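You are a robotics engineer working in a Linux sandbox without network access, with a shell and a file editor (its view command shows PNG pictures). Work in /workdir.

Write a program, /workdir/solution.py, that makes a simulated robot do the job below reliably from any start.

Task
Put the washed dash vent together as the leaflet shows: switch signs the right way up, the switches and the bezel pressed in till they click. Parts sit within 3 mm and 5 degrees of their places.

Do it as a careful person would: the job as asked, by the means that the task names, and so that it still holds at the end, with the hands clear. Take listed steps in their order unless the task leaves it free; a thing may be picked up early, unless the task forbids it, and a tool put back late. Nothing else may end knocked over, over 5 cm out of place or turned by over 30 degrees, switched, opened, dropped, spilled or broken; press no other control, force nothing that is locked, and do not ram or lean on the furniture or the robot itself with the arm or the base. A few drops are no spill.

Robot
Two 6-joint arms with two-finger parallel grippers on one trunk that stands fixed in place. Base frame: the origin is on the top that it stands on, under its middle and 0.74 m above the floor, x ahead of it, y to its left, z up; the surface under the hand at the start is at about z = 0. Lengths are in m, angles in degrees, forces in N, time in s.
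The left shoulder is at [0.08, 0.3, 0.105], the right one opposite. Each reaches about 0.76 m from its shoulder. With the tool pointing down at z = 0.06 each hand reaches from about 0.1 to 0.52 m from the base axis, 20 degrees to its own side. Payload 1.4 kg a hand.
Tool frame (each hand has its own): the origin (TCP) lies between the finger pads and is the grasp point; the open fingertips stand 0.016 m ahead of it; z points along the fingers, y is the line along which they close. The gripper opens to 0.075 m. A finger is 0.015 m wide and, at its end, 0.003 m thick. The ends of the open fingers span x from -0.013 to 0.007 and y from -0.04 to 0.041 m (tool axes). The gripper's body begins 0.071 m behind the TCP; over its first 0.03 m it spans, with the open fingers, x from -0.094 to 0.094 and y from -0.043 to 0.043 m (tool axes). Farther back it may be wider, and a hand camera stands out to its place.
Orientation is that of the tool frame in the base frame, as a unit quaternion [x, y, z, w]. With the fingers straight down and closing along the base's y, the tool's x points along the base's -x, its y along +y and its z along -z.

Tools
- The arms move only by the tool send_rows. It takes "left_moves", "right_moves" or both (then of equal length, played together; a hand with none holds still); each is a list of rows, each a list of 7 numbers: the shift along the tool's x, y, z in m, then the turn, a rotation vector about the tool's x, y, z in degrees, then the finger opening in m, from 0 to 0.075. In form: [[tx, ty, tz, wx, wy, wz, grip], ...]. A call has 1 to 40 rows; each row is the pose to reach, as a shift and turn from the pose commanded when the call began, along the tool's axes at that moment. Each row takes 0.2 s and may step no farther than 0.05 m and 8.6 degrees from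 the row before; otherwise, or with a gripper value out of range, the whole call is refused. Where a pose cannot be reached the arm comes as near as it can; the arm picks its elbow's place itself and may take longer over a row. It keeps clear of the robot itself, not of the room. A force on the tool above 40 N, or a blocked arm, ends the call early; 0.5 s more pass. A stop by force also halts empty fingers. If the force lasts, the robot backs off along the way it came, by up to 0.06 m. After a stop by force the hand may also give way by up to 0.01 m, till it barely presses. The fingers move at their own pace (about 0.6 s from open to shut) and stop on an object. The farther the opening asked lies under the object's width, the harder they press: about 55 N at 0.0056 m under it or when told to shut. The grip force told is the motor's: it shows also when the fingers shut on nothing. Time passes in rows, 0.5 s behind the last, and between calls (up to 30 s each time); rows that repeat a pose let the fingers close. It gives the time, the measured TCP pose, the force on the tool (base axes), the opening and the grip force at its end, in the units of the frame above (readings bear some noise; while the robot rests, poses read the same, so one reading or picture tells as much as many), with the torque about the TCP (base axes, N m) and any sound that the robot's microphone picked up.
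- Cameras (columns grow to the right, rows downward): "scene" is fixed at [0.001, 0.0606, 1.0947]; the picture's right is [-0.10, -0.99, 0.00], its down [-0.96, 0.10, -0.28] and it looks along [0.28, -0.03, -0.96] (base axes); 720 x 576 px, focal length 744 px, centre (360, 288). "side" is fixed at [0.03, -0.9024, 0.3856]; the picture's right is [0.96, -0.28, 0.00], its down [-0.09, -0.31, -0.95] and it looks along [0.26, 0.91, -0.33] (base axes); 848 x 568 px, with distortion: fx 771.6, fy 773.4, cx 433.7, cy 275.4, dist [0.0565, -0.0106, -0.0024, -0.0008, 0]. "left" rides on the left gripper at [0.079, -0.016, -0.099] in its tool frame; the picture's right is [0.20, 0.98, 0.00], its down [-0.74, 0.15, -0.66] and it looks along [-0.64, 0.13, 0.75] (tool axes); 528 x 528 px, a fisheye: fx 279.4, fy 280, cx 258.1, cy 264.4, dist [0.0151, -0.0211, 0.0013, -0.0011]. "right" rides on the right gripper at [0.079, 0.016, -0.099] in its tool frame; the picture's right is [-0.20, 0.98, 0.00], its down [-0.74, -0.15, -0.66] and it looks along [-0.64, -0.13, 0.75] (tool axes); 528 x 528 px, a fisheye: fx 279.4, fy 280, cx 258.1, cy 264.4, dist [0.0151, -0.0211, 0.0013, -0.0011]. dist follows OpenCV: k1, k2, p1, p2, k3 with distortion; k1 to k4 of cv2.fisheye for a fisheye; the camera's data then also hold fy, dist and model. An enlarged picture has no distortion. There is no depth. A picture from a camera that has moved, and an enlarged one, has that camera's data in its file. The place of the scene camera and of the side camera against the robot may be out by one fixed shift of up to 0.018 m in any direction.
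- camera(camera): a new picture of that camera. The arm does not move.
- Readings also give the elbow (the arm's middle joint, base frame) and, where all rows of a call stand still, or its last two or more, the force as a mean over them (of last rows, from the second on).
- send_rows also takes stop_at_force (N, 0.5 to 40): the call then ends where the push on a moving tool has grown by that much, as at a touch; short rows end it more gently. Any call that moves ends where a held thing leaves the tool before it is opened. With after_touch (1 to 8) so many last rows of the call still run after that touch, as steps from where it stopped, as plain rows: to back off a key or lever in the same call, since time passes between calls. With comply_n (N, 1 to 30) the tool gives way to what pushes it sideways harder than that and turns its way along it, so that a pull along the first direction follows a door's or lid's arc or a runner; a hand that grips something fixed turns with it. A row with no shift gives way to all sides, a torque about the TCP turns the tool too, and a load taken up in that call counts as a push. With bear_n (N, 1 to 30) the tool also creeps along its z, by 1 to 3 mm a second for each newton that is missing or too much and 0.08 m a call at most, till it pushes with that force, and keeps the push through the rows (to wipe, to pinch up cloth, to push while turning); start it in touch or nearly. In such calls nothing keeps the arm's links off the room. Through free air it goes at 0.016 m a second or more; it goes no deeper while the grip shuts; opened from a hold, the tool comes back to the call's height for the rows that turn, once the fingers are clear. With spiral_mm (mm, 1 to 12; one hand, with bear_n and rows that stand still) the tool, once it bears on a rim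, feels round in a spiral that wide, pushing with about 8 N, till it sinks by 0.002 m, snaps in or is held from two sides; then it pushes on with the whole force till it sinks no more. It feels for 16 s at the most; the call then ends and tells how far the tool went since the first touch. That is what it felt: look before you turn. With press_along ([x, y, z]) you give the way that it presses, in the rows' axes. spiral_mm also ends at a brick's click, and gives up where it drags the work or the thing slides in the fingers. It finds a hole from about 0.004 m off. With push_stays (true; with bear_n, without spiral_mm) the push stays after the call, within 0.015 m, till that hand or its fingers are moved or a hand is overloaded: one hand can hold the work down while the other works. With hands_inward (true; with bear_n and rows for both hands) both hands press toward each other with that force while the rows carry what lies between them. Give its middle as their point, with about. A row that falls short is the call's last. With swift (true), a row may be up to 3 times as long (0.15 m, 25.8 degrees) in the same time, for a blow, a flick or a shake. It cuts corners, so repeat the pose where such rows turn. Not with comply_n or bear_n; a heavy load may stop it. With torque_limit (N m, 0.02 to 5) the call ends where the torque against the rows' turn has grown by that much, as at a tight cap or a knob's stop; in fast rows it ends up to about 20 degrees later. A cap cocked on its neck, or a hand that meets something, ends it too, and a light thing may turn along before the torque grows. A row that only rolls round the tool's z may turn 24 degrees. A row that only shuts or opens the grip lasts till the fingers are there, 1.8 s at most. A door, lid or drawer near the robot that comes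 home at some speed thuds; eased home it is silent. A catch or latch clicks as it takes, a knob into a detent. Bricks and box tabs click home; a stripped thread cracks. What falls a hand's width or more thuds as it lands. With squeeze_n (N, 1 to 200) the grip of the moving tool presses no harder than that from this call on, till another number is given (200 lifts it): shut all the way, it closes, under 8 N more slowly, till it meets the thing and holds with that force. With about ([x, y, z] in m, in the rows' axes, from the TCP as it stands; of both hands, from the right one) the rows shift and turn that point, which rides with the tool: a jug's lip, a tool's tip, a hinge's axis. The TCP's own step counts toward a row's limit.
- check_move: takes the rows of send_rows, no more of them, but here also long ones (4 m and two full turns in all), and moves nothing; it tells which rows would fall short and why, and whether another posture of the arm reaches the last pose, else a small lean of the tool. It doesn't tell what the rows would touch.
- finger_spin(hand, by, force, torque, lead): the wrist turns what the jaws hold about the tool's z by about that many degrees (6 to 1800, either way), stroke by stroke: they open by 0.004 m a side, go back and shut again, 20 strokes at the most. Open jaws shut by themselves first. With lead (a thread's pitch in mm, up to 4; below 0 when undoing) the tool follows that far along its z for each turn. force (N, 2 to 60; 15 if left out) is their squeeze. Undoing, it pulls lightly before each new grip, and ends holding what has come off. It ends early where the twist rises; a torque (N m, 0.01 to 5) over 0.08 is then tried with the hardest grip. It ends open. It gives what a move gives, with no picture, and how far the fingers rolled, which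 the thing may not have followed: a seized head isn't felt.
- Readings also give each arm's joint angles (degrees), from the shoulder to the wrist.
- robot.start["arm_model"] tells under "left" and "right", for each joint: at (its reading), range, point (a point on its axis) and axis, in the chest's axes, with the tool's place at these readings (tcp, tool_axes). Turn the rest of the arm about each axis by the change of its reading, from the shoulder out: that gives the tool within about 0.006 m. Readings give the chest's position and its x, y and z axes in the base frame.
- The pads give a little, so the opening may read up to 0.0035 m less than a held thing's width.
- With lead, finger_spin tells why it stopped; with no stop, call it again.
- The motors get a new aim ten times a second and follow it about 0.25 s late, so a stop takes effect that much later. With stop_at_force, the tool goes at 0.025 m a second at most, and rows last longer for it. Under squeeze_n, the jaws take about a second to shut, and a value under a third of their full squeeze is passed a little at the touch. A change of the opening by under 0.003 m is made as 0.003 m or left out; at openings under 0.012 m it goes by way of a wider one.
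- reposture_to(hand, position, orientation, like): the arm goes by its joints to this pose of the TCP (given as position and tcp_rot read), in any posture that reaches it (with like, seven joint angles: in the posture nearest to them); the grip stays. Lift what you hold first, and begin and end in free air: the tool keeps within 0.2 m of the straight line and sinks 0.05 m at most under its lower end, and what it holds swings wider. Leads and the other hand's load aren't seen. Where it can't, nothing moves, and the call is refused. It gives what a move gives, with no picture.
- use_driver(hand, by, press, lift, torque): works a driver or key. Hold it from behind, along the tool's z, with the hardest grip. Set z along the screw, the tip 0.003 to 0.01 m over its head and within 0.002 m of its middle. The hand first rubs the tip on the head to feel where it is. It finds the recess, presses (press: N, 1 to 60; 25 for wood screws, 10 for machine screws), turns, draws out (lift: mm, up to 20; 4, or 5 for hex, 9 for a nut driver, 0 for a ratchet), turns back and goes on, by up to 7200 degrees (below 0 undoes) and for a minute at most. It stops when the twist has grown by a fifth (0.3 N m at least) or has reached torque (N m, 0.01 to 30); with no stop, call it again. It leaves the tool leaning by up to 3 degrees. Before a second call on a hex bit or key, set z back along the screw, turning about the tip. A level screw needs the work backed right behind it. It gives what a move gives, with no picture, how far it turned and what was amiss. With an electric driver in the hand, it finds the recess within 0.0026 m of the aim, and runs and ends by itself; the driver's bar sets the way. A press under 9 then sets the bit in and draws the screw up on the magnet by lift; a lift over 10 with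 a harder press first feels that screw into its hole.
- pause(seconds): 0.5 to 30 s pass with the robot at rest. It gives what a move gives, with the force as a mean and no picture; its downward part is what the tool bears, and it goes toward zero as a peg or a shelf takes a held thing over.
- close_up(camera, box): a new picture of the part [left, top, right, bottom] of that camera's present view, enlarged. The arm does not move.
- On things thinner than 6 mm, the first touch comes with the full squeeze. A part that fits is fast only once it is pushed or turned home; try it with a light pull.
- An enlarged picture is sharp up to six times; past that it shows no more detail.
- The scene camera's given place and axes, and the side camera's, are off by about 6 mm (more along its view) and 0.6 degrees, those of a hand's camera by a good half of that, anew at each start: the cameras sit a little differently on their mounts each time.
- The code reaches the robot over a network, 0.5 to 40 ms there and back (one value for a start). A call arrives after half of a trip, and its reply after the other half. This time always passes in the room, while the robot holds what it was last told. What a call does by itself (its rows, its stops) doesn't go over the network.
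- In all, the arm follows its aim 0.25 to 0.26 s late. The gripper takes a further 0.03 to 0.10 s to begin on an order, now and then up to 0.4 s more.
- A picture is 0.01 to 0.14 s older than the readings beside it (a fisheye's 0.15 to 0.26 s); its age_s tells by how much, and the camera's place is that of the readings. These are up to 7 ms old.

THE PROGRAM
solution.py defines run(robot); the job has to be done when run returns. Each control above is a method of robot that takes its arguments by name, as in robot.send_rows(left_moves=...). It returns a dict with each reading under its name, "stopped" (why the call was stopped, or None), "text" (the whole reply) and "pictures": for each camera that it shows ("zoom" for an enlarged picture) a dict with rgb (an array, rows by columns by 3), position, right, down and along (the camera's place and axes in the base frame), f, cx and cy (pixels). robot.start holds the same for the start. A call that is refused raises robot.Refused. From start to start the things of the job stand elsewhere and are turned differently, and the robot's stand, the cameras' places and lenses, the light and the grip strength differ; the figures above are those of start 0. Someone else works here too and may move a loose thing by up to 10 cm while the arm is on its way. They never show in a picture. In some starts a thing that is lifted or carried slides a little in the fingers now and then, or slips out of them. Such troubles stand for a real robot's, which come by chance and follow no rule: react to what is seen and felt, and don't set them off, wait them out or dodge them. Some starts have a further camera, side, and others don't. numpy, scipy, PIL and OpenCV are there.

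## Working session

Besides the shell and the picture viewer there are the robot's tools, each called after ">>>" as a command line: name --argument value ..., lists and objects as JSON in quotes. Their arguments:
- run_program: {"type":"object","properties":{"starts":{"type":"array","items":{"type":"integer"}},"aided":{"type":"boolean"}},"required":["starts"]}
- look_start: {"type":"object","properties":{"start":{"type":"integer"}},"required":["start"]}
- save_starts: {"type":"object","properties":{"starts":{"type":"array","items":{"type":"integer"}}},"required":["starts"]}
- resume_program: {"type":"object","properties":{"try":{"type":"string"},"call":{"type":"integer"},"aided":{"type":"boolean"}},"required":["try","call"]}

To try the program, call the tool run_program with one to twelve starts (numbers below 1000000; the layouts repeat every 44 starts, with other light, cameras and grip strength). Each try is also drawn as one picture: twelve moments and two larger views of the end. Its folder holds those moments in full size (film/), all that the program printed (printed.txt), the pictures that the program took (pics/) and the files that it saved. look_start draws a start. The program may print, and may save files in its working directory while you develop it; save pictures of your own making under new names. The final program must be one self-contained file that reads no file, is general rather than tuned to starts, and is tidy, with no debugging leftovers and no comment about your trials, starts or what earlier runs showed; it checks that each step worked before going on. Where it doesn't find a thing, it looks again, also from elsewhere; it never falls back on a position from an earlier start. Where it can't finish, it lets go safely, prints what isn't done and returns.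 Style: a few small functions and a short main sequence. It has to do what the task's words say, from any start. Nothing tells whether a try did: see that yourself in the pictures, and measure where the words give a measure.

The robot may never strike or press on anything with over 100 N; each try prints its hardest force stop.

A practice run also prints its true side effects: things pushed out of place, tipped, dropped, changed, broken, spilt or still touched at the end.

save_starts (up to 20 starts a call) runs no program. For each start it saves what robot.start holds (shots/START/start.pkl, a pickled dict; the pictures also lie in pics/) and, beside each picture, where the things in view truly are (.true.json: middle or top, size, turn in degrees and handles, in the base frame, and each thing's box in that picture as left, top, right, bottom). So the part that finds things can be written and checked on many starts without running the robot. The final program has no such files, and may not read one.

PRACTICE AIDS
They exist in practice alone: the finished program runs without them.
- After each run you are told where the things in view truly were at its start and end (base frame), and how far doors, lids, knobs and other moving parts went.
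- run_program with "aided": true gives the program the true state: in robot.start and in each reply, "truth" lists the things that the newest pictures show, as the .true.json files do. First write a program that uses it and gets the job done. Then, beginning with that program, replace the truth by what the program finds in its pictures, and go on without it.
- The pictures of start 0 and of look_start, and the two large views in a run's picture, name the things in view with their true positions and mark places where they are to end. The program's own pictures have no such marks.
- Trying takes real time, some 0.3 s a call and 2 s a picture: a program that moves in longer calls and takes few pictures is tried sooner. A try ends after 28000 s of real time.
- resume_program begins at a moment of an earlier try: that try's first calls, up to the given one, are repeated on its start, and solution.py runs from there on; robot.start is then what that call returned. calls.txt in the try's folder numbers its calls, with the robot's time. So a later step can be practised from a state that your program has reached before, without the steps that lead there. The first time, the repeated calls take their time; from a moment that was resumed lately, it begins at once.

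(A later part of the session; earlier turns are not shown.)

```bash
cd /workdir && cat src/c_parts.py src/k_seeing.py
```

```text
# ---------------------------------------------------------------- the vent
# The work frame lies on the table under the housing's middle, with y along the housing.

TOP, RACK_TOP = 68.0, 12.0


def unseen(corners):
    block = Block(corners)
    block.edges = []
    return block


def housing_top():
    holes = [oblong(x, 0, 18, 22) for x in (-27, 0, 27)]
    for side in (1, -1):
        holes += [notched(0, side * 67, 76, 86, (-19, 19), 8, (-23, 0, 23), 7, 4.6),
                  notched(0, side * 131, 34, 11, (), 0, (0,), 5, 5.6),
                  circle(36, side * 131, 3.35), circle(-36, side * 131, 3.35)]
    return Plate(oblong(0, 0, 100, 294, 6), holes, TOP, 0)


def racks():
    pockets = [oblong(165, y, 19, 23) for y in (-327, -275, -223)] + [oblong(115, y, 26, 10.4) for y in (-300, -250)]
    return [Plate(oblong(60, 275, 210, 116, 3), [oblong(x, 275, 5.4, 85.2) for x in (44, 108)], RACK_TOP, 0),
            Plate(oblong(69.8, -275, 244.4, 160, 3), pockets, RACK_TOP, 0)]


HOUSING = Shape(housing_top(), spacing=1.5)
RACKS = Shape(*racks(), spacing=2)
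FIXTURES = Shape(*HOUSING.solids, *RACKS.solids, Plate(oblong(0, 0, 116, 339.6, 2), [], 7, 0),
                 unseen(box(99, 293, (0, TOP - 0.3))), unseen(box(50, 335, (0, 27))), spacing=2)

SURROUNDS = Shape(*HOUSING.solids, *RACKS.solids, unseen(box(116, 340, (0, 7))), unseen(box((500, 540), 1800, (0, 1000))),
                  *(unseen(box(50, (side * 147, side * 168), (0, 27))) for side in (1, -1)))
TRUNK = Shape(unseen(box((-300, -10), 44, (0, 1000))),
              *(unseen([(x, y, z) for x, y in circle(*ring) for z in (0, top)])
                for *ring, top in ((0, 0, 52, 50), (0, 0, 40, 110), (60, 300, 40, 150), (60, -300, 40, 150))),
              *(unseen(box((24, 96), (y - 100, y + 100), (0, 2))) for y in (300, -300)))
LEAFLET = Shape(Plate(oblong(150, 0, 300, 423), [], 0, -3), spacing=4)
LEANING = turn(y=-60)
LEAFLET_STAND = Shape(*(unseen(box((x - 3, 200), 425, (0, 12 + min(x + 10, 150) * 1.74))) for x in range(0, 150, 10)))


def bevelled(x, y, low, high, bevel):
    sizes = np.array([x, y, high - low]) - 2 * bevel * (1 - np.eye(3))
    return Block(np.vstack([box(*size) for size in sizes]) + (0, 0, (low + high) / 2))


def vane(length, height, span, *knob):
    """A vane along x, with its origin on the middle of its upper edge and a tab at each end."""
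    return Shape(bevelled(length, 4, -height, 0, 0.9), Block(box(span, 3.6, (13 - height, 21 - height))), *knob)


def drum(sides, *sizes):
    """A round body along y, from the radius and the length of each of its steps."""
    return Block([(x, y, z) for radius, length in sizes for y in (-length / 2, length / 2) for x, z in circle(0, 0, radius, sides)])


def bezel():
    holes = [oblong(0, 0, 79.6, 27.5)]
    for side in (1, -1):
        holes += [oblong(0, side * 67, 73.4, 87.9), oblong(0, side * 131, 30.2, 12.6)]
    return Shape(Plate(oblong(0, 0, 110, 302, 8), holes, 0, -17), spacing=2)


def switch(*sign):
    """A switch, with its origin on its cap and x up its sign. Each outline of the sign is given by its left half."""
    outlines = [half + [(x, -y) for x, y in half[::-1] if y] for half in sign]
    return Shape(Block(np.vstack([box(24, 26, (-12, -1.5)), box(22, 24, (-12, 0))])), Block(box(17.2, 21.2, (-28, -11))),
                 *(Plate(outline, [], 0.05, 0) for outline in outlines), spacing=0.8)


SHORT_VANE = vane(73.6, 23, 90)
LONG_VANE = vane(83.6, 25, 98)
SLIDER_VANE = Shape(bevelled(21.6, 8, -7.5, 6.5, 1.1), *LONG_VANE.solids)
WHEEL = Shape(drum(24, (14.9, 7.4), (14.1, 9)), drum(12, (2.4, 18.4)), spacing=0.8)
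HAZARD = switch([(8.3, 0), (-7.35, 9.5)], [(2.95, 0), (-4.8, 5.1)])
DEMISTER = switch([(7.4, 5.85), (-2.45, 9.4), (-2.45, 4.45), (2.9, 4.45), (2.9, 2.45), (-2.45, 2.45), (-2.45, 1), (2.9, 1)],
                  [(-3.1, 1), (-8.1, 1)])
LOCK = switch([(8, 0), (7.3, 2), (5.3, 3.5), (2.6, 4.05), (1.7, 4.05), (1.7, 6.2), (-7.75, 6.2)],
              [(6.5, 0), (5.9, 1.3), (4.3, 2.25), (1.7, 2.5)])
BEZEL = bezel()


# ---------------------------------------------------------------- the hand, in its tool frame

PINCH = 11.0    # parts are gripped this far ahead of the TCP, 5 mm short of the fingertips


def fingers(opening):
    """Both fingers, as blocks between sections (z, x from, x to, inner face, outer face)."""
    sections = (16, -4.8, 6.1, 0, 2.9), (-11.4, -25.5, 6.3, 0, 7.5), (-50, -61.7, 8, 3.2, 22.1)
    return [np.vstack([box((x0, x1), side * (opening / 2 + np.array([inner, outer])), (z, z))
                       for z, x0, x1, inner, outer in pair]) for side in (1, -1) for pair in zip(sections, sections[1:])]


def palm(opening, front=-50):
    return box((-94, 14), 2 * max(45, opening / 2 + 28), (-95, front))


def hand_body(opening):
    """The fingers' roots, their slide, its motor, the camera and the camera's stalk."""
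    roots = np.vstack([box((-62, 8), opening + 45, (-50, -50)), box((-94, 12), opening + 56, (-71, -62))])
    return [roots, palm(opening, -71), box((-76, -12), 62, (-175, -95)), box((74, 106), 66, (-126, -95)), box((-12, 80), 40, (-135, -108))]


@functools.cache
def hand_shape(opening):
    return Shape(*map(unseen, fingers(opening) + [palm(opening)]))


@functools.cache
def hand_points(opening):
    """Points along the edges of the fingers, and of the rest of the hand."""
    return [np.vstack([np.vstack([corners, Shape(Block(corners), spacing=spacing).points]) for corners in blocks])
            for blocks, spacing in ((fingers(opening), 6), (hand_body(opening), 25))]


# ---------------------------------------------------------------- the kinds of parts

GRIP = np.dtype([("pose", float, (4, 4)), ("width", float), ("price", float), ("seats", bool), ("floor", bool)])
FROM_ABOVE, ALL_ROUND = range(-50, 51, 10), range(0, 360, 10)
FROM_BOTH_FACES = [*range(-40, 41, 10), *range(140, 221, 10)]
ONE_WAY, EITHER_WAY, EVERY_WAY, ACROSS = yaws([0]), yaws((0, 180)), yaws(ALL_ROUND), turn(z=90)


def grips(at, across, width, pitches, short=0.0, price=0.0, seats=False, floor=False):
    """Poses of the tool that close along a part's axis, on a point or that far short of it.

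    Some can seat the part, and some need the fingertips on the floor.
    """
    axis = {"x": turn(z=90), "y": np.eye(4), "z": turn(x=90)}[across]
    return np.array([(shift(*at) @ axis @ turn(y=180 + pitch) @ turn(z=flip) @ shift(z=-PINCH - short), width, price, seats, floor)
                     for pitch in pitches for flip in (0, 180)], GRIP)


def resting(shape, tilt):
    """The pose of a shape that lies on the table, so tilted, with its middle over the origin."""
    corners = place(tilt, shape.corners)
    return shift(*-(corners.max(axis=0) + corners.min(axis=0))[:2] / 2, -corners[:, 2].min()) @ tilt


class Kind:
    """What is known of a kind of part.

    tint bounds its first solid's colour against the table's: brightness, red over green, green over blue.
    tilts are the ways it can lie, of which the first so many are steady, and homes its places in the racks.
    twins are the turns that leave it as it is, and guises those that leave its outline so.
    travel is how far it goes down from the mouth of its place; push is the opening of the fingers that press it home.
    """

    def __init__(self, name, shape, tint, tilts, steady, homes, grip_sets, travel, twins=EITHER_WAY, guises=ONE_WAY, push=None):
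        self.name, self.shape, self.tint, self.homes = name, shape, np.array(tint), homes
        self.travel, self.twins, self.guises, self.push = travel, np.array(twins), guises, push
        self.rests, self.grips = np.array([resting(shape, tilt) for tilt in tilts]), np.concatenate(grip_sets)
        self.steady = (self.rests[:steady, None] @ self.twins[:2]).reshape(-1, 4, 4)
        self.radius = norm(shape.corners[:, :2], axis=1).max()
        self.yaws, self.leeway = yaws(np.arange(0, 360, min(10, 250 / self.radius))), max(16, self.radius / 3.2)
        self.fitting = {}

    def matches(self, tints):
        return ((tints > self.tint[0]) & (tints < self.tint[1])).all(axis=-1)

    def twin(self, frame, like):
        """That twin of a pose which is turned most like another pose."""
        twins = frame @ self.twins
        return twins[norm(gap(like, twins)[:, 3:], axis=1).argmin()]


def vane_kind(name, shape, tint, lying, homes, length, height, travel, *grip_sets):
    """A vane can also be taken near an end, by its faces or its edges, or by a tab with the hand leaning over the blade."""
    for end in (1, -1):
        tab = grips((end * (length / 2 + 8.2), 0, 17 - height), "z", 8, FROM_BOTH_FACES, 3, 4, floor=True)
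        grip_sets += (tab[(end * tab["pose"][:, 0, 0] < 0) & (end * tab["pose"][:, 0, 2] > -0.2)],
                      grips((end * 28, 0, -height / 2), "z", height, FROM_BOTH_FACES, 3, 0.5, floor=True),
                      grips((end * 28, 0, -5.5), "y", 4, FROM_ABOVE, price=1.5))
    return Kind(name, shape, tint, [turn(x=lying), turn()], 1, [shift(*home) @ ACROSS for home in homes], grip_sets, travel)


def switch_kind(name, shape, tint, pocket):
    tilts = [turn(), turn(x=76), turn(x=-76), turn(y=76), turn(y=-76), turn(x=180)]
    grip_sets = [grips((0, 0, -4.5), "y", 26, FROM_ABOVE, seats=True), grips((0, 0, -5.5), "y", 26, range(60, 301, 10)),
                 grips((0, 0, -5.5), "x", 24, ALL_ROUND), grips((0, 0, -22), "x", 17.2, range(130, 231, 10), price=0.5)]
    return Kind(name, shape, tint, tilts, 6, [shift(165, pocket, 30)], grip_sets, 15, ONE_WAY, yaws((0, 90, 180, 270)), push=0)


DARK, PALE = ((-1.9, -0.12, -0.14), (-0.6, 0.12, 0.1)), ((-0.5, -0.07, -0.1), (0.6, 0.07, 0.07))
BLADE_GRIPS = grips((0, 0, -5.5), "y", 4, FROM_ABOVE, seats=True)
SHORT = vane_kind("short vane", SHORT_VANE, DARK, 90, [(x, -275, 27) for x in (-30, 2, 34, 66)], 73.6, 23, 35.2, BLADE_GRIPS)
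LONG = vane_kind("long vane", LONG_VANE, PALE, 90, [(x, 275, 29) for x in (-20, 12, 76, 140)], 83.6, 25, 7.5, BLADE_GRIPS)
SLIDER = vane_kind("slider vane", SLIDER_VANE, ((-1.1, -0.7, -0.9), (0.1, -0.12, -0.25)), 83, [(x, 275, 29) for x in (44, 108)], 83.6, 25, 7.5,
                   grips((0, 0, 0), "y", 8, FROM_ABOVE, seats=True), grips((0, 0, -9.25), "z", 31.5, FROM_BOTH_FACES, 2, 1, floor=True))
THUMBWHEEL = Kind("thumbwheel", WHEEL, PALE, [turn(), turn(x=64), turn(x=90)], 1, [shift(115, y, 19) for y in (-300, -250)],
                  [grips((0, 0, 0), "y", 9, ALL_ROUND, 9.5, seats=True), grips((0, 0, 0), "x", 28, ALL_ROUND, price=1)], 21,
                  [turn(y=roll) @ way for roll in ALL_ROUND for way in EITHER_WAY])
HAZARD_SWITCH = switch_kind("hazard switch", HAZARD, ((-1.5, 0.75, -0.4), (-0.1, 1.9, 0.08)), -275)
DEMISTER_SWITCH = switch_kind("demister switch", DEMISTER, ((-1.1, 0.1, 0.66), (0, 0.42, 2.4)), -327)
LOCK_SWITCH = switch_kind("lock switch", LOCK, DARK, -223)
FRONT = Kind("bezel", BEZEL, ((-1.3, 0.3, 0), (-0.1, 0.8, 0.45)), [turn()], 1, [],
             [grips((x, 0, 0), "y", 46, range(-30, 31, 10), seats=True) for x in (-11.5, 11.5)], 9.5, push=36)
KINDS = {FRONT: 1, SLIDER: 2, HAZARD_SWITCH: 1, DEMISTER_SWITCH: 1, SHORT: 4, LOCK_SWITCH: 1, LONG: 4, THUMBWHEEL: 2}


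class Part:
    """A part and where it was last seen. It is sighted once it is known which way it lies, and seated once it is home."""

    def __init__(self, kind, frame):
        self.kind, self.shape, self.frame, self.score = kind, kind.shape, frame, 0.0
        self.sighted, self.seated, self.tries = False, False, 0

    def corners(self):
        return place(self.frame, self.shape.corners)

    def middle(self):
        return self.corners().mean(axis=0)

    def holds(self, point):
        """Whether a point lies in the part, or nearly."""
        return any(solid.depth(place(inv(self.frame), [point]))[0] > -5 for solid in self.shape.solids)

    def at_home(self):
        return any(norm((self.frame - home)[:3, 3]) < 3 for home in self.kind.homes)

    def on_housing(self):
        return (abs(self.middle()[:2]) < (50, 147)).all()

    def is_near(self, frame, distance, angle):
        off = gap(self.kind.twin(frame, self.frame), self.frame)
        return norm(off[:3]) < distance and norm(off[3:]) < angle

    def move(self, frame):
        self.frame = self.kind.twin(frame, self.frame)

# ---------------------------------------------------------------- looking closely

class Glance:
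    """An enlarged picture of a hand's camera, in which a part is sought up to that many mm from where it was."""

    def __init__(self, bench, arm, part, margin):
        self.picture, self.kind = arm.look(around(part.corners(), margin + 5)), part.kind
        if part.on_housing():
            bench.register(arm, self.picture)
        self.back, self.seated = inv(arm.eye()), [other for other in bench.parts if other.seated]
        self.hiding = bench.hiding(arm, part) + [(HOUSING if part.on_housing() else FIXTURES, self.back)]
        self.scale = self.picture.focal[0] / norm(place(self.back, part.middle()))

    def seek(self, guesses, reach, doubt, tries=4):
        """The best fit within reach mm of the guessed poses, with its pose in the work frame."""
        fit = search_edges(self.picture, self.kind.shape, self.back @ guesses, reach * self.scale, doubt, self.hiding,
                           tries=tries, possible=self.possible)
        fit = right_way_round(self.picture, self.kind, fit, self.hiding)
        fit.frame = inv(self.back) @ fit.frame
        return fit

    def possible(self, fit):
        """Whether the part would be clear of the housing and of the other parts there."""
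        part = Part(self.kind, inv(self.back) @ fit.frame)
        return not (HOUSING.solids[0].pierced(place(part.frame, part.shape.points)) or any(part.holds(other.middle()) for other in self.seated))


def right_way_round(picture, kind, fit, hiding=()):
    """A fit, or a turn of it that has the same outline and suits the sign better."""
    fits = [fit_edges(picture, kind.shape, fit.frame @ guise, spread(*[1] * 6), hiding, (4, 2)) for guise in kind.guises]
    len(fits) > 1 and note("  guises %.2f |" % fit.score, " ".join("%.2f" % one.score for one in fits))
    return best(fits) if best(fits).score > max(fits[0].score, fit.score, 0.5) + 0.05 else fit


def sight(bench, arm, part, off):
    """Finds a part again with a hand's camera. It may lie that many mm from where it was seen."""
    part.frame = shift(z=max(0, -part.corners()[:, 2].min())) @ part.frame
    glance, axes = Glance(bench, arm, part, off), pose(axes=part.frame[:3, :3])
    holder = bench.holder(part)
    raised, play = holder or part.on_housing(), 0.7 if part.at_home() else off
    doubt = told_in(axes, spread(play, play, *((off, 5, 5) if raised else (0.6, 2.5, 2.5)), play)) + 4 * arm.doubt_at(part.frame)
    fit = glance.seek(part.frame @ inv(axes) @ yaws(np.array((0, -0.6, 0.6)) * play) @ axes, off, doubt)
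    if off > 5 and not raised and (fit.support < 0.65 or fit.score < 0.7 and not part.at_home() or not part.sighted):
        anyhow = glance.seek(lying_at(part.kind, part.middle()), part.kind.leeway - 4, spread(5, 5, 5, 8, 8, 8), tries=14)
        note("  sight any %.2f %.2f" % (anyhow.support, anyhow.least), "first %.2f %.2f" % (fit.support, fit.least))
        fit = anyhow if anyhow.score > fit.score + (0.12 if part.sighted else 0.02) else fit
    note("  sight", part.kind.name, "%.2f %.2f" % (fit.support, fit.least), fit.count, np.r_[(fit.frame - part.frame)[:3, 3], gap(part.frame, fit.frame)[3:]], vs(part, fit.frame))
    snap("sight", glance.picture, [(part.shape, glance.back @ fit.frame)], glance.hiding, back=glance.back, guess=part.frame, off=off, kind=part.kind.name)
    if fit.score < 0.35 or fit.least < 0.25 and not part.sighted:
        if not raised:
            bench.forget(part)
        raise Setback(f"the {part.kind.name} is not where it was")
    turned = part.sighted and not part.is_near(fit.frame, np.inf, 25)
    part.move(fit.frame)
    part.sighted = True
    if turned:
        if holder:
            holder.hold["pose"], holder.play = inv(part.frame) @ holder.tool(), 3
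        raise Setback(f"the {part.kind.name} doesn't lie as it did")


def check_hold(arm, picture=None, hiding=(), widely=True):
    """Finds how a part lies in the fingers: as it did, unless it has plainly slid."""
    kind, back, play = arm.load.kind, inv(arm.mount), arm.play
    in_tool, pinched = inv(arm.hold["pose"]), shift(z=-PINCH) @ inv(arm.hold["pose"])
    picture = picture or arm.look(around(place(arm.tool() @ in_tool, kind.shape.corners), 12))
    scale = picture.focal[0] / norm((back @ in_tool)[:3, 3])
    doubt = told_in(pinched, spread(play, 0.4, play, 1.2, 1.7 * play, 0.8))
    fit = search_edges(picture, kind.shape, [back @ in_tool], play * scale, doubt, hiding, 3 if play > 1 else 1, 2)
    if fit.score < 0.7 and widely:
        guesses = [back @ shift(z=PINCH) @ turn(y=slid) @ turn(x=lean) @ pinched for slid in range(-42, 43, 6) for lean in (0, 11, -11)]
        slid = search_edges(picture, kind.shape, guesses, 18 * scale, told_in(pinched, spread(6, 0.7, 6, 4, 5, 1.5)), hiding, tries=10)
        note("  hold wider %.2f %.2f" % (slid.support, slid.least), slid.count, "first %.2f %.2f" % (fit.support, fit.least))
        fit = slid if slid.score > max(fit.score + 0.15, 0.62) and slid.support > fit.support + 0.08 else fit
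    fit = right_way_round(picture, kind, fit, hiding)
    found = kind.twin(arm.mount @ fit.frame, in_tool)
    note("  hold %.2f %.2f" % (fit.support, fit.least), fit.count, gap(np.eye(4), shift(z=-PINCH) @ found @ inv(pinched)), "op %.1f" % arm.opening, vs(arm.load, arm.eye() @ fit.frame))
    snap("hold", picture, [(kind.shape, fit.frame)], hiding, mount=arm.mount, taken=inv(in_tool), eye=arm.eye(), kind=kind.name)
    if fit.score > 0.45:
        arm.hold["pose"], arm.play = inv(found), 0.4 if fit.score > 0.65 else play
        if norm(gap(in_tool, found)[3:]) > 25:
            raise Setback(f"the {kind.name} doesn't lie in the fingers as it should")


def check_across(bench, arm):
    """Has the watcher find how a vane has slid and tipped in the fingers, whose own camera sees it only edge-on."""
    part, pinch, pinched = arm.load, arm.tool() @ shift(z=PINCH), shift(z=-PINCH) @ inv(arm.hold["pose"])
    part.frame = pinch @ pinched
    glance = Glance(bench, bench.watcher, part, 30)
    guesses = np.array([pinch @ turn(y=slid) @ pinched for slid in range(-24, 25, 4)])
    fit = glance.seek(guesses, 8, told_in(pinched, spread(4, 0.6, 4, 1.5, 4, 0.8)), tries=6)
    slid = gap(pinch, fit.frame @ inv(pinched)) * (1, 0, 1, 0, 1, 0)
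    note("  across %.2f %.2f" % (fit.support, fit.least), fit.count, gap(pinch, fit.frame @ inv(pinched)), vs(part, fit.frame))
    snap("across", glance.picture, [(part.shape, glance.back @ fit.frame)], glance.hiding, back=glance.back, pinch=pinch, pinched=pinched, kind=part.kind.name)
    if fit.score > 0.55:
        arm.hold["pose"] = inv(shift(z=PINCH) @ twist(slid) @ pinched)


def aim_at(bench, arm, goal):
    """Looks at the held part and the housing together; tells how far the part is from a pose."""
    corners = place(np.array([goal, arm.tool() @ inv(arm.hold["pose"])]), arm.load.shape.corners).reshape(-1, 3)
    picture = arm.look(around(np.vstack([corners, goal[:3, 3] + box(70, 70, 0)]), 8))
    bench.register(arm, picture)
    check_hold(arm, picture, [(HOUSING, inv(arm.eye()))], widely=not bench.watcher)
    if bench.watcher:
        check_across(bench, arm)
    note("  aim off", gap(goal, arm.tool() @ inv(arm.hold["pose"])))
    return gap(goal, arm.tool() @ inv(arm.hold["pose"]))


def caught_at(kind, seat):
    """Poses in which a part may be caught on its way into its seat."""
    return np.array([shift(z=up) @ seat @ turn(x=roll) @ turn(y=pitch) for up in np.arange(2, kind.travel + 12, 8)
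                     for roll in (0, 12, -12, 28, -28) for pitch in (0, 6, -6, 14, -14, 24, -24)])


def inspect(bench, part, seat):
    """Looks at a part on the housing, from several sides if need be, and tells whether it is in its seat."""
    for needed in (0.7, 0.6, 0.6, 0.5):
        arm = bench.overlook(bench.arms, pose(part.frame[:3, 3], seat[:3, :3]), BROADSIDE[2:-2], STEEP)
        glance = Glance(bench, arm, part, 25)
        fit = glance.seek(seat[None], 0.5, spread(0.7, 0.5, 0.7, 3, 1, 0.7) + arm.doubt_at(seat), tries=1)
        note("  inspect", part.kind.name, "seat %.2f %.2f" % (fit.support, fit.least), fit.count, gap(seat, fit.frame), vs(part, seat))
        snap("inspect", glance.picture, [(part.shape, glance.back @ fit.frame)], glance.hiding, back=glance.back, seat=seat, kind=part.kind.name)
        if fit.support < 0.6:
            astray = best(glance.seek(guesses, 15, spread(4, 4, 4, 10, 6, 6), tries=25)
                          for guesses in (caught_at(part.kind, seat), lying_at(part.kind, part.middle())))
            note("  astray %.2f %.2f" % (astray.support, astray.least), astray.count, gap(seat, astray.frame), vs(part, astray.frame))
            snap("astray", glance.picture, [(part.shape, glance.back @ astray.frame)], glance.hiding)
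            fit = astray if astray.score > max(fit.support + 0.1, needed) else fit
        if fit.support > 0.52:
            part.move(fit.frame)
            return part.is_near(seat, 3.5, 10)
        arm.shunned.append(arm.joints)
    bench.forget(part)
    bench.dropped = True
    raise Setback(f"the {part.kind.name} is not to be seen on the housing")
```

```bash
cd /workdir && cat src/a_math.py src/i_survey.py src/e_kin.py; cat mkres.py ed.py final.py
```

```text
"""Assembles the dash vent as its leaflet shows.

Lengths are in mm and angles in degrees; a pose is a 4 x 4 matrix. Parts are found by fitting their
edges in pictures. The hand cameras guide every grasp and every placing, and check each result.
"""
import contextlib
import functools
import itertools

import cv2
import numpy as np
from numpy.linalg import inv, norm
from scipy.spatial import ConvexHull
from scipy.spatial.transform import Rotation


# ---------------------------------------------------------------- poses

def pose(origin=(0, 0, 0), axes=np.eye(3)):
    result = np.zeros(np.broadcast_shapes(np.shape(origin)[:-1], np.shape(axes)[:-2]) + (4, 4))
    result[..., :3, :3], result[..., :3, 3], result[..., 3, 3] = axes, origin, 1
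    return result


def rotation(vectors):
    """The matrices of rotation vectors."""
    return Rotation.from_rotvec(np.radians(vectors).reshape(-1, 3)).as_matrix().reshape(np.shape(vectors) + (3,))


def shift(x=0.0, y=0.0, z=0.0):
    return pose((x, y, z))


def turn(x=0.0, y=0.0, z=0.0):
    return pose(axes=rotation((x, y, z)))


def yaws(angles):
    """Turns about z."""
    return pose(axes=rotation(np.outer(angles, (0, 0, 1))))


def twist(steps):
    """The poses of shifts with rotation vectors."""
    steps = np.asarray(steps, float)
    return pose(steps[..., :3], rotation(steps[..., 3:]))


def gap(start, end):
    """The shift and rotation vector from one pose to another, in the axes of the first."""
    step = inv(start) @ end
    turned = Rotation.from_matrix(step[..., :3, :3].reshape(-1, 3, 3)).as_rotvec(degrees=True)
    return np.concatenate([step[..., :3, 3], turned.reshape(step.shape[:-2] + (3,))], axis=-1)


def place(frame, points):
    """Where points of a frame lie; with many frames, all the points for each of them."""
    origin = frame[:3, 3] if frame.ndim == 2 else frame[..., None, :3, 3]
    return np.asarray(points, float) @ np.swapaxes(frame[..., :3, :3], -1, -2) + origin


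def upright(frame):
    """A pose, set level on the table."""
    return shift(*frame[:2, 3]) @ turn(z=np.degrees(np.arctan2(frame[1, 0], frame[0, 0])))


def unit(vectors):
    return vectors / (norm(vectors, axis=-1, keepdims=True) + 1e-12)


def carry(frame):
    """The matrix that tells a small shift and turn in the axes of this pose."""
    back = frame[:3, :3].T
    lever = np.radians(np.cross(np.eye(3), frame[:3, 3])).T
    return np.block([[back, back @ lever], [np.zeros((3, 3)), back]])


def spread(*sizes):
    """The covariance of independent errors of these sizes."""
    return np.diag(np.square(np.array(sizes, float)))


def told_in(frame, doubt):
    """The covariance of a small shift and turn, told in the axes of this pose."""
    return carry(frame) @ doubt @ carry(frame).T

# ---------------------------------------------------------------- finding the parts

MAP = np.stack(np.meshgrid(np.arange(-340, 480, 2.0), np.arange(-630, 630, 2.0), 12, indexing="ij"), axis=-1)[:, :, 0]
ON_TOP = (abs(MAP[..., :2]) < (50, 147)).all(axis=-1)
MAP[ON_TOP, 2] = TOP + 6
TINTS = np.array([[1 / 3, 1, 0], [1 / 3, -1, 1], [1 / 3, 0, -1]], np.float32)
GREYS = np.array([(0, 0, 0), (-1, 0, 0)])
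LIKELY, CERTAIN = 0.3, 0.65    # scores of a part's fit


def map_cell(points):
    return np.round((points - MAP[0, 0])[..., :2] / 2).astype(np.int32)


class SceneCamera:
    """The fixed camera. It finds its own pose in the work frame from the housing and the racks."""

    def __init__(self, robot):
        self.robot = robot
        self.take(Picture(robot.start["pictures"]["scene"]))

    def take(self, picture):
        guesses = [inv(picture.pose) @ shift(x, y) for x in (220, 300) for y in range(-200, 201, 80)]
        self.wide, self.fit = picture, search_edges(picture, FIXTURES, guesses, 0.065 * picture.focal[0],
                                                    spread(100, 100, 15, 1, 1, 3), scale=2, tries=6)

    def eye(self):
        return inv(self.fit.frame)

    def look(self, points=None):
        if points is not None:
            return enlarged(self.robot, "scene", self.wide, place(self.fit.frame, points))
        self.take(Picture(self.robot.camera(camera="scene")["pictures"]["scene"]))
        return self.wide

    def base(self):
        """The pose of the robot's base in the work frame."""
        return upright(self.eye() @ inv(self.wide.pose))

    def leaflet(self):
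        """The pose of the leaflet's stand in the work frame."""
        guesses = [self.fit.frame @ shift(260, y, 2) @ turn(z=yaw) @ LEANING for y in (-30, 90) for yaw in range(-16, 17, 4)]
        return upright(self.eye() @ search_edges(self.wide, LEAFLET, guesses, 60, spread(50, 80, 50, 10, 5, 10), scale=2, tries=6).frame)


class Overview:
    """A camera's whole view as a map of the table, in tints against the table's own."""

    def __init__(self, camera):
        picture = camera.look()
        self.camera, self.zooms, self.back = camera, [], inv(camera.eye())
        self.open, self.level = None, None
        points = place(self.back, MAP)
        tints = np.log(picture.sample(picture.project(points))) @ TINTS
        self.shown = picture.inside(picture.project(points)) & (points[..., 2] > 50)
        near = tints[self.shown & (norm(MAP[..., :2] / (1, 2), axis=-1) < 300)]
        self.table = np.median(near[near[:, 0] >= np.median(near[:, 0])], axis=0)
        self.tints = tints - self.table
        levels = np.clip(self.tints * 50 + 150, 0, 255).astype(np.uint8)
        self.odd = np.minimum(norm(levels - cv2.medianBlur(levels, 13).astype(np.float32), axis=-1) / 8, 1) ** 2

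    def keep_to(self, region, bodies):
        """Narrows the search to what shows of a level region of the map among these convex bodies."""
        self.open, self.level = (self.shown & region).astype(np.uint8), MAP[region][0, 2]
        self.hide(bodies)

    def hide(self, bodies):
        eye = inv(self.back)[:3, 3]
        for corners in bodies:
            shadow = eye + (corners - eye) * (eye[2] - self.level) / np.maximum(eye[2] - corners[:, 2:], 10)
            cv2.fillConvexPoly(self.open, cv2.convexHull(map_cell(shadow)[:, ::-1].copy()), 0)

    def spots(self, kind):
        """The places of a kind's tint, the likeliest first."""
        likely = kind.matches(self.tints) * self.open * (self.odd if kind.matches(GREYS).any() else 1)
        likely = cv2.GaussianBlur(likely.astype(np.float32), (0, 0), norm(np.ptp(kind.shape.solids[0].corners, axis=0)[:2]) / 7)
        peaks = np.argwhere((likely == cv2.dilate(likely, np.ones((21, 21)))) & (likely > 0.02))
        return [MAP[tuple(peak)] * (1, 1, 0) for peak in sorted(peaks, key=lambda peak: -likely[tuple(peak)])]

    def zoom(self, points):
        """An enlarged picture that shows these points, and not too small."""
        for picture in self.zooms:
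            pixels = picture.project(place(self.back, points))
            if picture.inside(pixels).all() and np.ptp(pixels, axis=0).max() > picture.size.max() / 5:
                return picture
        self.zooms.append(self.camera.look(points))
        return self.zooms[-1]

    def examine(self, kind, guesses, reach, others, bare=0.5):
        """The part that fits best within reach mm of the guesses, scored by its edges and by whether that share of it shows its tint."""
        points = place(guesses, kind.shape.corners).reshape(-1, 3)
        picture = self.zoom(around(points, (8, 8, 0)))
        doubt = level_doubt(self.back, reach, reach, 1.2, 6, 6, 8)
        reach *= picture.focal[0] / norm(place(self.back, points.mean(axis=0)))
        fit = search_edges(picture, kind.shape, self.back @ guesses, reach, doubt,
                           [(shape, self.back @ frame) for shape, frame in others], tries=6)
        corners = kind.shape.solids[0].corners
        skin = picture.project(place(fit.frame, 0.75 * corners + 0.25 * corners.mean(axis=0)))
        tinted = kind.matches(np.log(picture.sample(skin[None])) @ TINTS - self.table).mean()
        part = Part(kind, inv(self.back) @ fit.frame)
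        part.score = fit.score * min(1, tinted / bare) * min(1, fit.count / len(kind.shape.points) / 0.15)
        note("   examine", kind.name, part.frame[:3, 3], "support %.2f %.2f tint %.2f count %.2f" % (fit.support, fit.least, tinted, fit.count / len(kind.shape.points)))
        return part

    def find(self, kind, count, known, trust):
        """Up to that many more parts of a kind: in the racks, and then wherever its tint shows.

        trust lowers the score of a find that is in doubt.
        """
        others, found = [(FIXTURES, np.eye(4))] + [(part.shape, part.frame) for part in known], []
        for home in kind.homes:
            if self.open[tuple(map_cell(home[:3, 3]))]:
                part = self.examine(kind, home @ EITHER_WAY, 1, others, 0.2)
                part.frame = min(home @ EITHER_WAY, key=lambda frame: norm(gap(frame, part.frame)))
                part.score, part.sighted = 2 * part.score, True
                found = distinct(found + [trust(part)], known)
        for spot in self.spots(kind)[:count + 6]:
            if sum(part.score > CERTAIN for part in found) < count:
                part = self.examine(kind, lying_at(kind, spot), kind.leeway, others)
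                found = distinct(found + [trust(part)], known)
        for part in found[:count]:
            self.hide([place(part.frame, solid.corners) for solid in part.shape.solids if kind is not FRONT])
        return found[:count]


def lying_at(kind, spot):
    """The poses in which a part may lie at a place."""
    height = max([plate.top for plate in HOUSING.solids + RACKS.solids if plate.under(spot[None])], default=0)
    return (shift(*spot[:2], height) @ kind.yaws[:, None] @ kind.rests).reshape(-1, 4, 4)


def distinct(found, known):
    """The likely parts, best first, without those that lie in a better or a known one."""
    kept = []
    for part in sorted(found, key=lambda part: -part.score):
        if part.score > LIKELY and not any(other.holds(part.middle()) for other in known + kept):
            kept.append(part)
    return kept

# ---------------------------------------------------------------- kinematics

class Chain:
    """An arm: a swing about the upright, three joints that bend it in a plane, and a wrist of two.

    Its methods take one posture or many. Points and axes are kept as they lie with all joints at zero.
    """

    def __init__(self, model, chest):
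        self.used = [i for i, (low, high) in enumerate(model["range"]) if high > low]
        at, self.limits, points, axes = (np.array(model[key], float)[self.used] for key in ("at", "range", "point", "axis"))
        self.points, self.axes = place(chest, points * 1000), unit(axes @ chest[:3, :3].T)
        links = self.links(-at)
        self.tool = links[5] @ chest @ pose(np.array(model["tcp"]) * 1000, rotation(
            Rotation.from_matrix(np.array(model["tool_axes"]).T).as_rotvec(degrees=True)))
        self.points, self.axes = self.hinges(links)
        self.points[4], self.axes = self.points[5], self.axes.round()
        self.points[:, 1] = self.points[0, 1]

    def links(self, joints):
        """How each link has moved from where it is with all joints at zero."""
        turned = rotation(joints[..., None] * self.axes)
        links = pose(self.points - (turned @ self.points[..., None])[..., 0], turned)
        for i in range(1, 6):
            links[..., i, :, :] = links[..., i - 1, :, :] @ links[..., i, :, :]
        return links

    def hinges(self, links):
        """A point on each joint's axis, and that axis."""
        points, axes = ((links[..., :3, :3] @ vectors[..., None])[..., 0] for vectors in (self.points, self.axes))
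        return points + links[..., :3, 3], axes

    def forward(self, joints):
        return self.links(joints)[..., 5, :, :] @ self.tool

    def solve(self, goals):
        """The joint angles for poses of the tool; where one is too far, the elbow is beyond its end."""
        last = goals @ inv(self.tool)
        wrist = last[..., :3, :3] @ self.points[5] + last[..., :3, 3] - self.points[0]
        swing = np.degrees(np.arctan2(wrist[..., 1], wrist[..., 0]))
        rest, side = rotation(swing[..., None] * (0, 0, -1)) @ last[..., :3, :3], self.axes[4, 0]
        pitch = np.arctan2(side * rest[..., 0, 1], side * rest[..., 2, 1])
        shoulder, upper, fore, hand = np.diff(self.points[:5] @ (1j, 0, 1))
        reach = wrist[..., 2] + 1j * norm(wrist[..., :2], axis=-1) - shoulder - hand * np.exp(1j * pitch)
        cosine = (abs(reach) ** 2 - abs(upper) ** 2 - abs(fore) ** 2) / (2 * abs(upper * fore))
        elbow = np.where(cosine < 0.99, np.arccos(np.clip(cosine, -1, 1)) - np.angle(fore / upper), -1)
        lean = np.angle(reach / (upper + fore * np.exp(1j * elbow)))
        joints = np.degrees([np.radians(swing) * self.axes[0, 2], lean, elbow, pitch - lean - elbow,
                             np.arccos(np.clip(rest[..., 1, 1], -1, 1)),
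                             np.arctan2(side * rest[..., 1, 0], -side * rest[..., 1, 2])])
        return (np.moveaxis(joints, 0, -1) + 180) % 360 - 180

    def room(self, joints):
        """How far the joints are from their ends."""
        return np.minimum(joints - self.limits[:, 0], self.limits[:, 1] - joints).min(axis=-1)

    def loads(self, joints):
        """The torque of the arm's own weight on each joint, in N m."""
        links = self.links(joints)
        points, axes = self.hinges(links)
        hand = (links[..., 5, :, :] @ self.tool @ (0, 0, -110, 1))[..., :3]
        centres = np.stack([points[..., 1:3, :].mean(axis=-2), points[..., 2:4, :].mean(axis=-2), points[..., 4, :], hand], axis=-2)
        levers = np.cross(centres[..., None, :, :] - points[..., None, :], axes[..., None, :])[..., 2]
        return (levers * (np.array([1, 2, 3, 5]) >= np.arange(6)[:, None])) @ (1.5, 1.0, 0.5, 0.9) * 0.00981
# mkres.py RUN STATE first [last]: a build that goes on from a saved state with JOB[first:last]
import sys,subprocess
run,state,first=sys.argv[1:4]; last=sys.argv[4] if len(sys.argv)>4 else ''
open('x_res.py','w').write('''
def run(robot):
    bench=restore(Spy(robot),'/workdir/runs/%s/state_%s.pkl'); bench.watcher=None
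    for step in JOB[%s:%s]:
        if not persist(bench,install,*step,tries=4): break
    for arm in bench.arms: persist(bench,Bench.park,arm)
'''%(run,state,first,last))
subprocess.run('python3 build.py x_dev.py x_r1.py x_res.py',shell=True)
def sub(f,a,b):
    f='/workdir/src/'+f.removesuffix('.py')+'.py' if '/' not in f else f
    s=open(f).read(); assert a in s,(f,a); assert s.count(a)==1,(f,'many',a); open(f,'w').write(s.replace(a,b))
def between(f,a,b,new):
    f='/workdir/src/'+f.removesuffix('.py')+'.py' if '/' not in f else f
    s=open(f).read(); i=s.index(a); j=s.index(b,i) if b else len(s); open(f,'w').write(s[:i]+new+s[j:])
"""Builds the tidy solution.py from src, without the development lines."""
import glob,re,sys,ast
out=[]
for f in sorted(glob.glob('/workdir/src/*.py')):
    for l in open(f).read().rstrip('\n').split('\n'):
        if re.match(r'\s*(note|snap)\(',l) or ' and note(' in l or l.strip()=='before = arm.tool()' or l.rstrip().endswith('#dev'): continue
        out.append(l)
    out.append('')
txt='\n'.join(out)
assert not re.search(r'\b(note|snap|vs|keep)\(|traceback',txt), re.search(r'.*(\b(note|snap|vs|keep)\(|traceback).*',txt)
ast.parse(txt)
open(sys.argv[1] if len(sys.argv)>1 else '/workdir/solution.py','w').write(txt); print(len(txt.splitlines()),'lines')
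```

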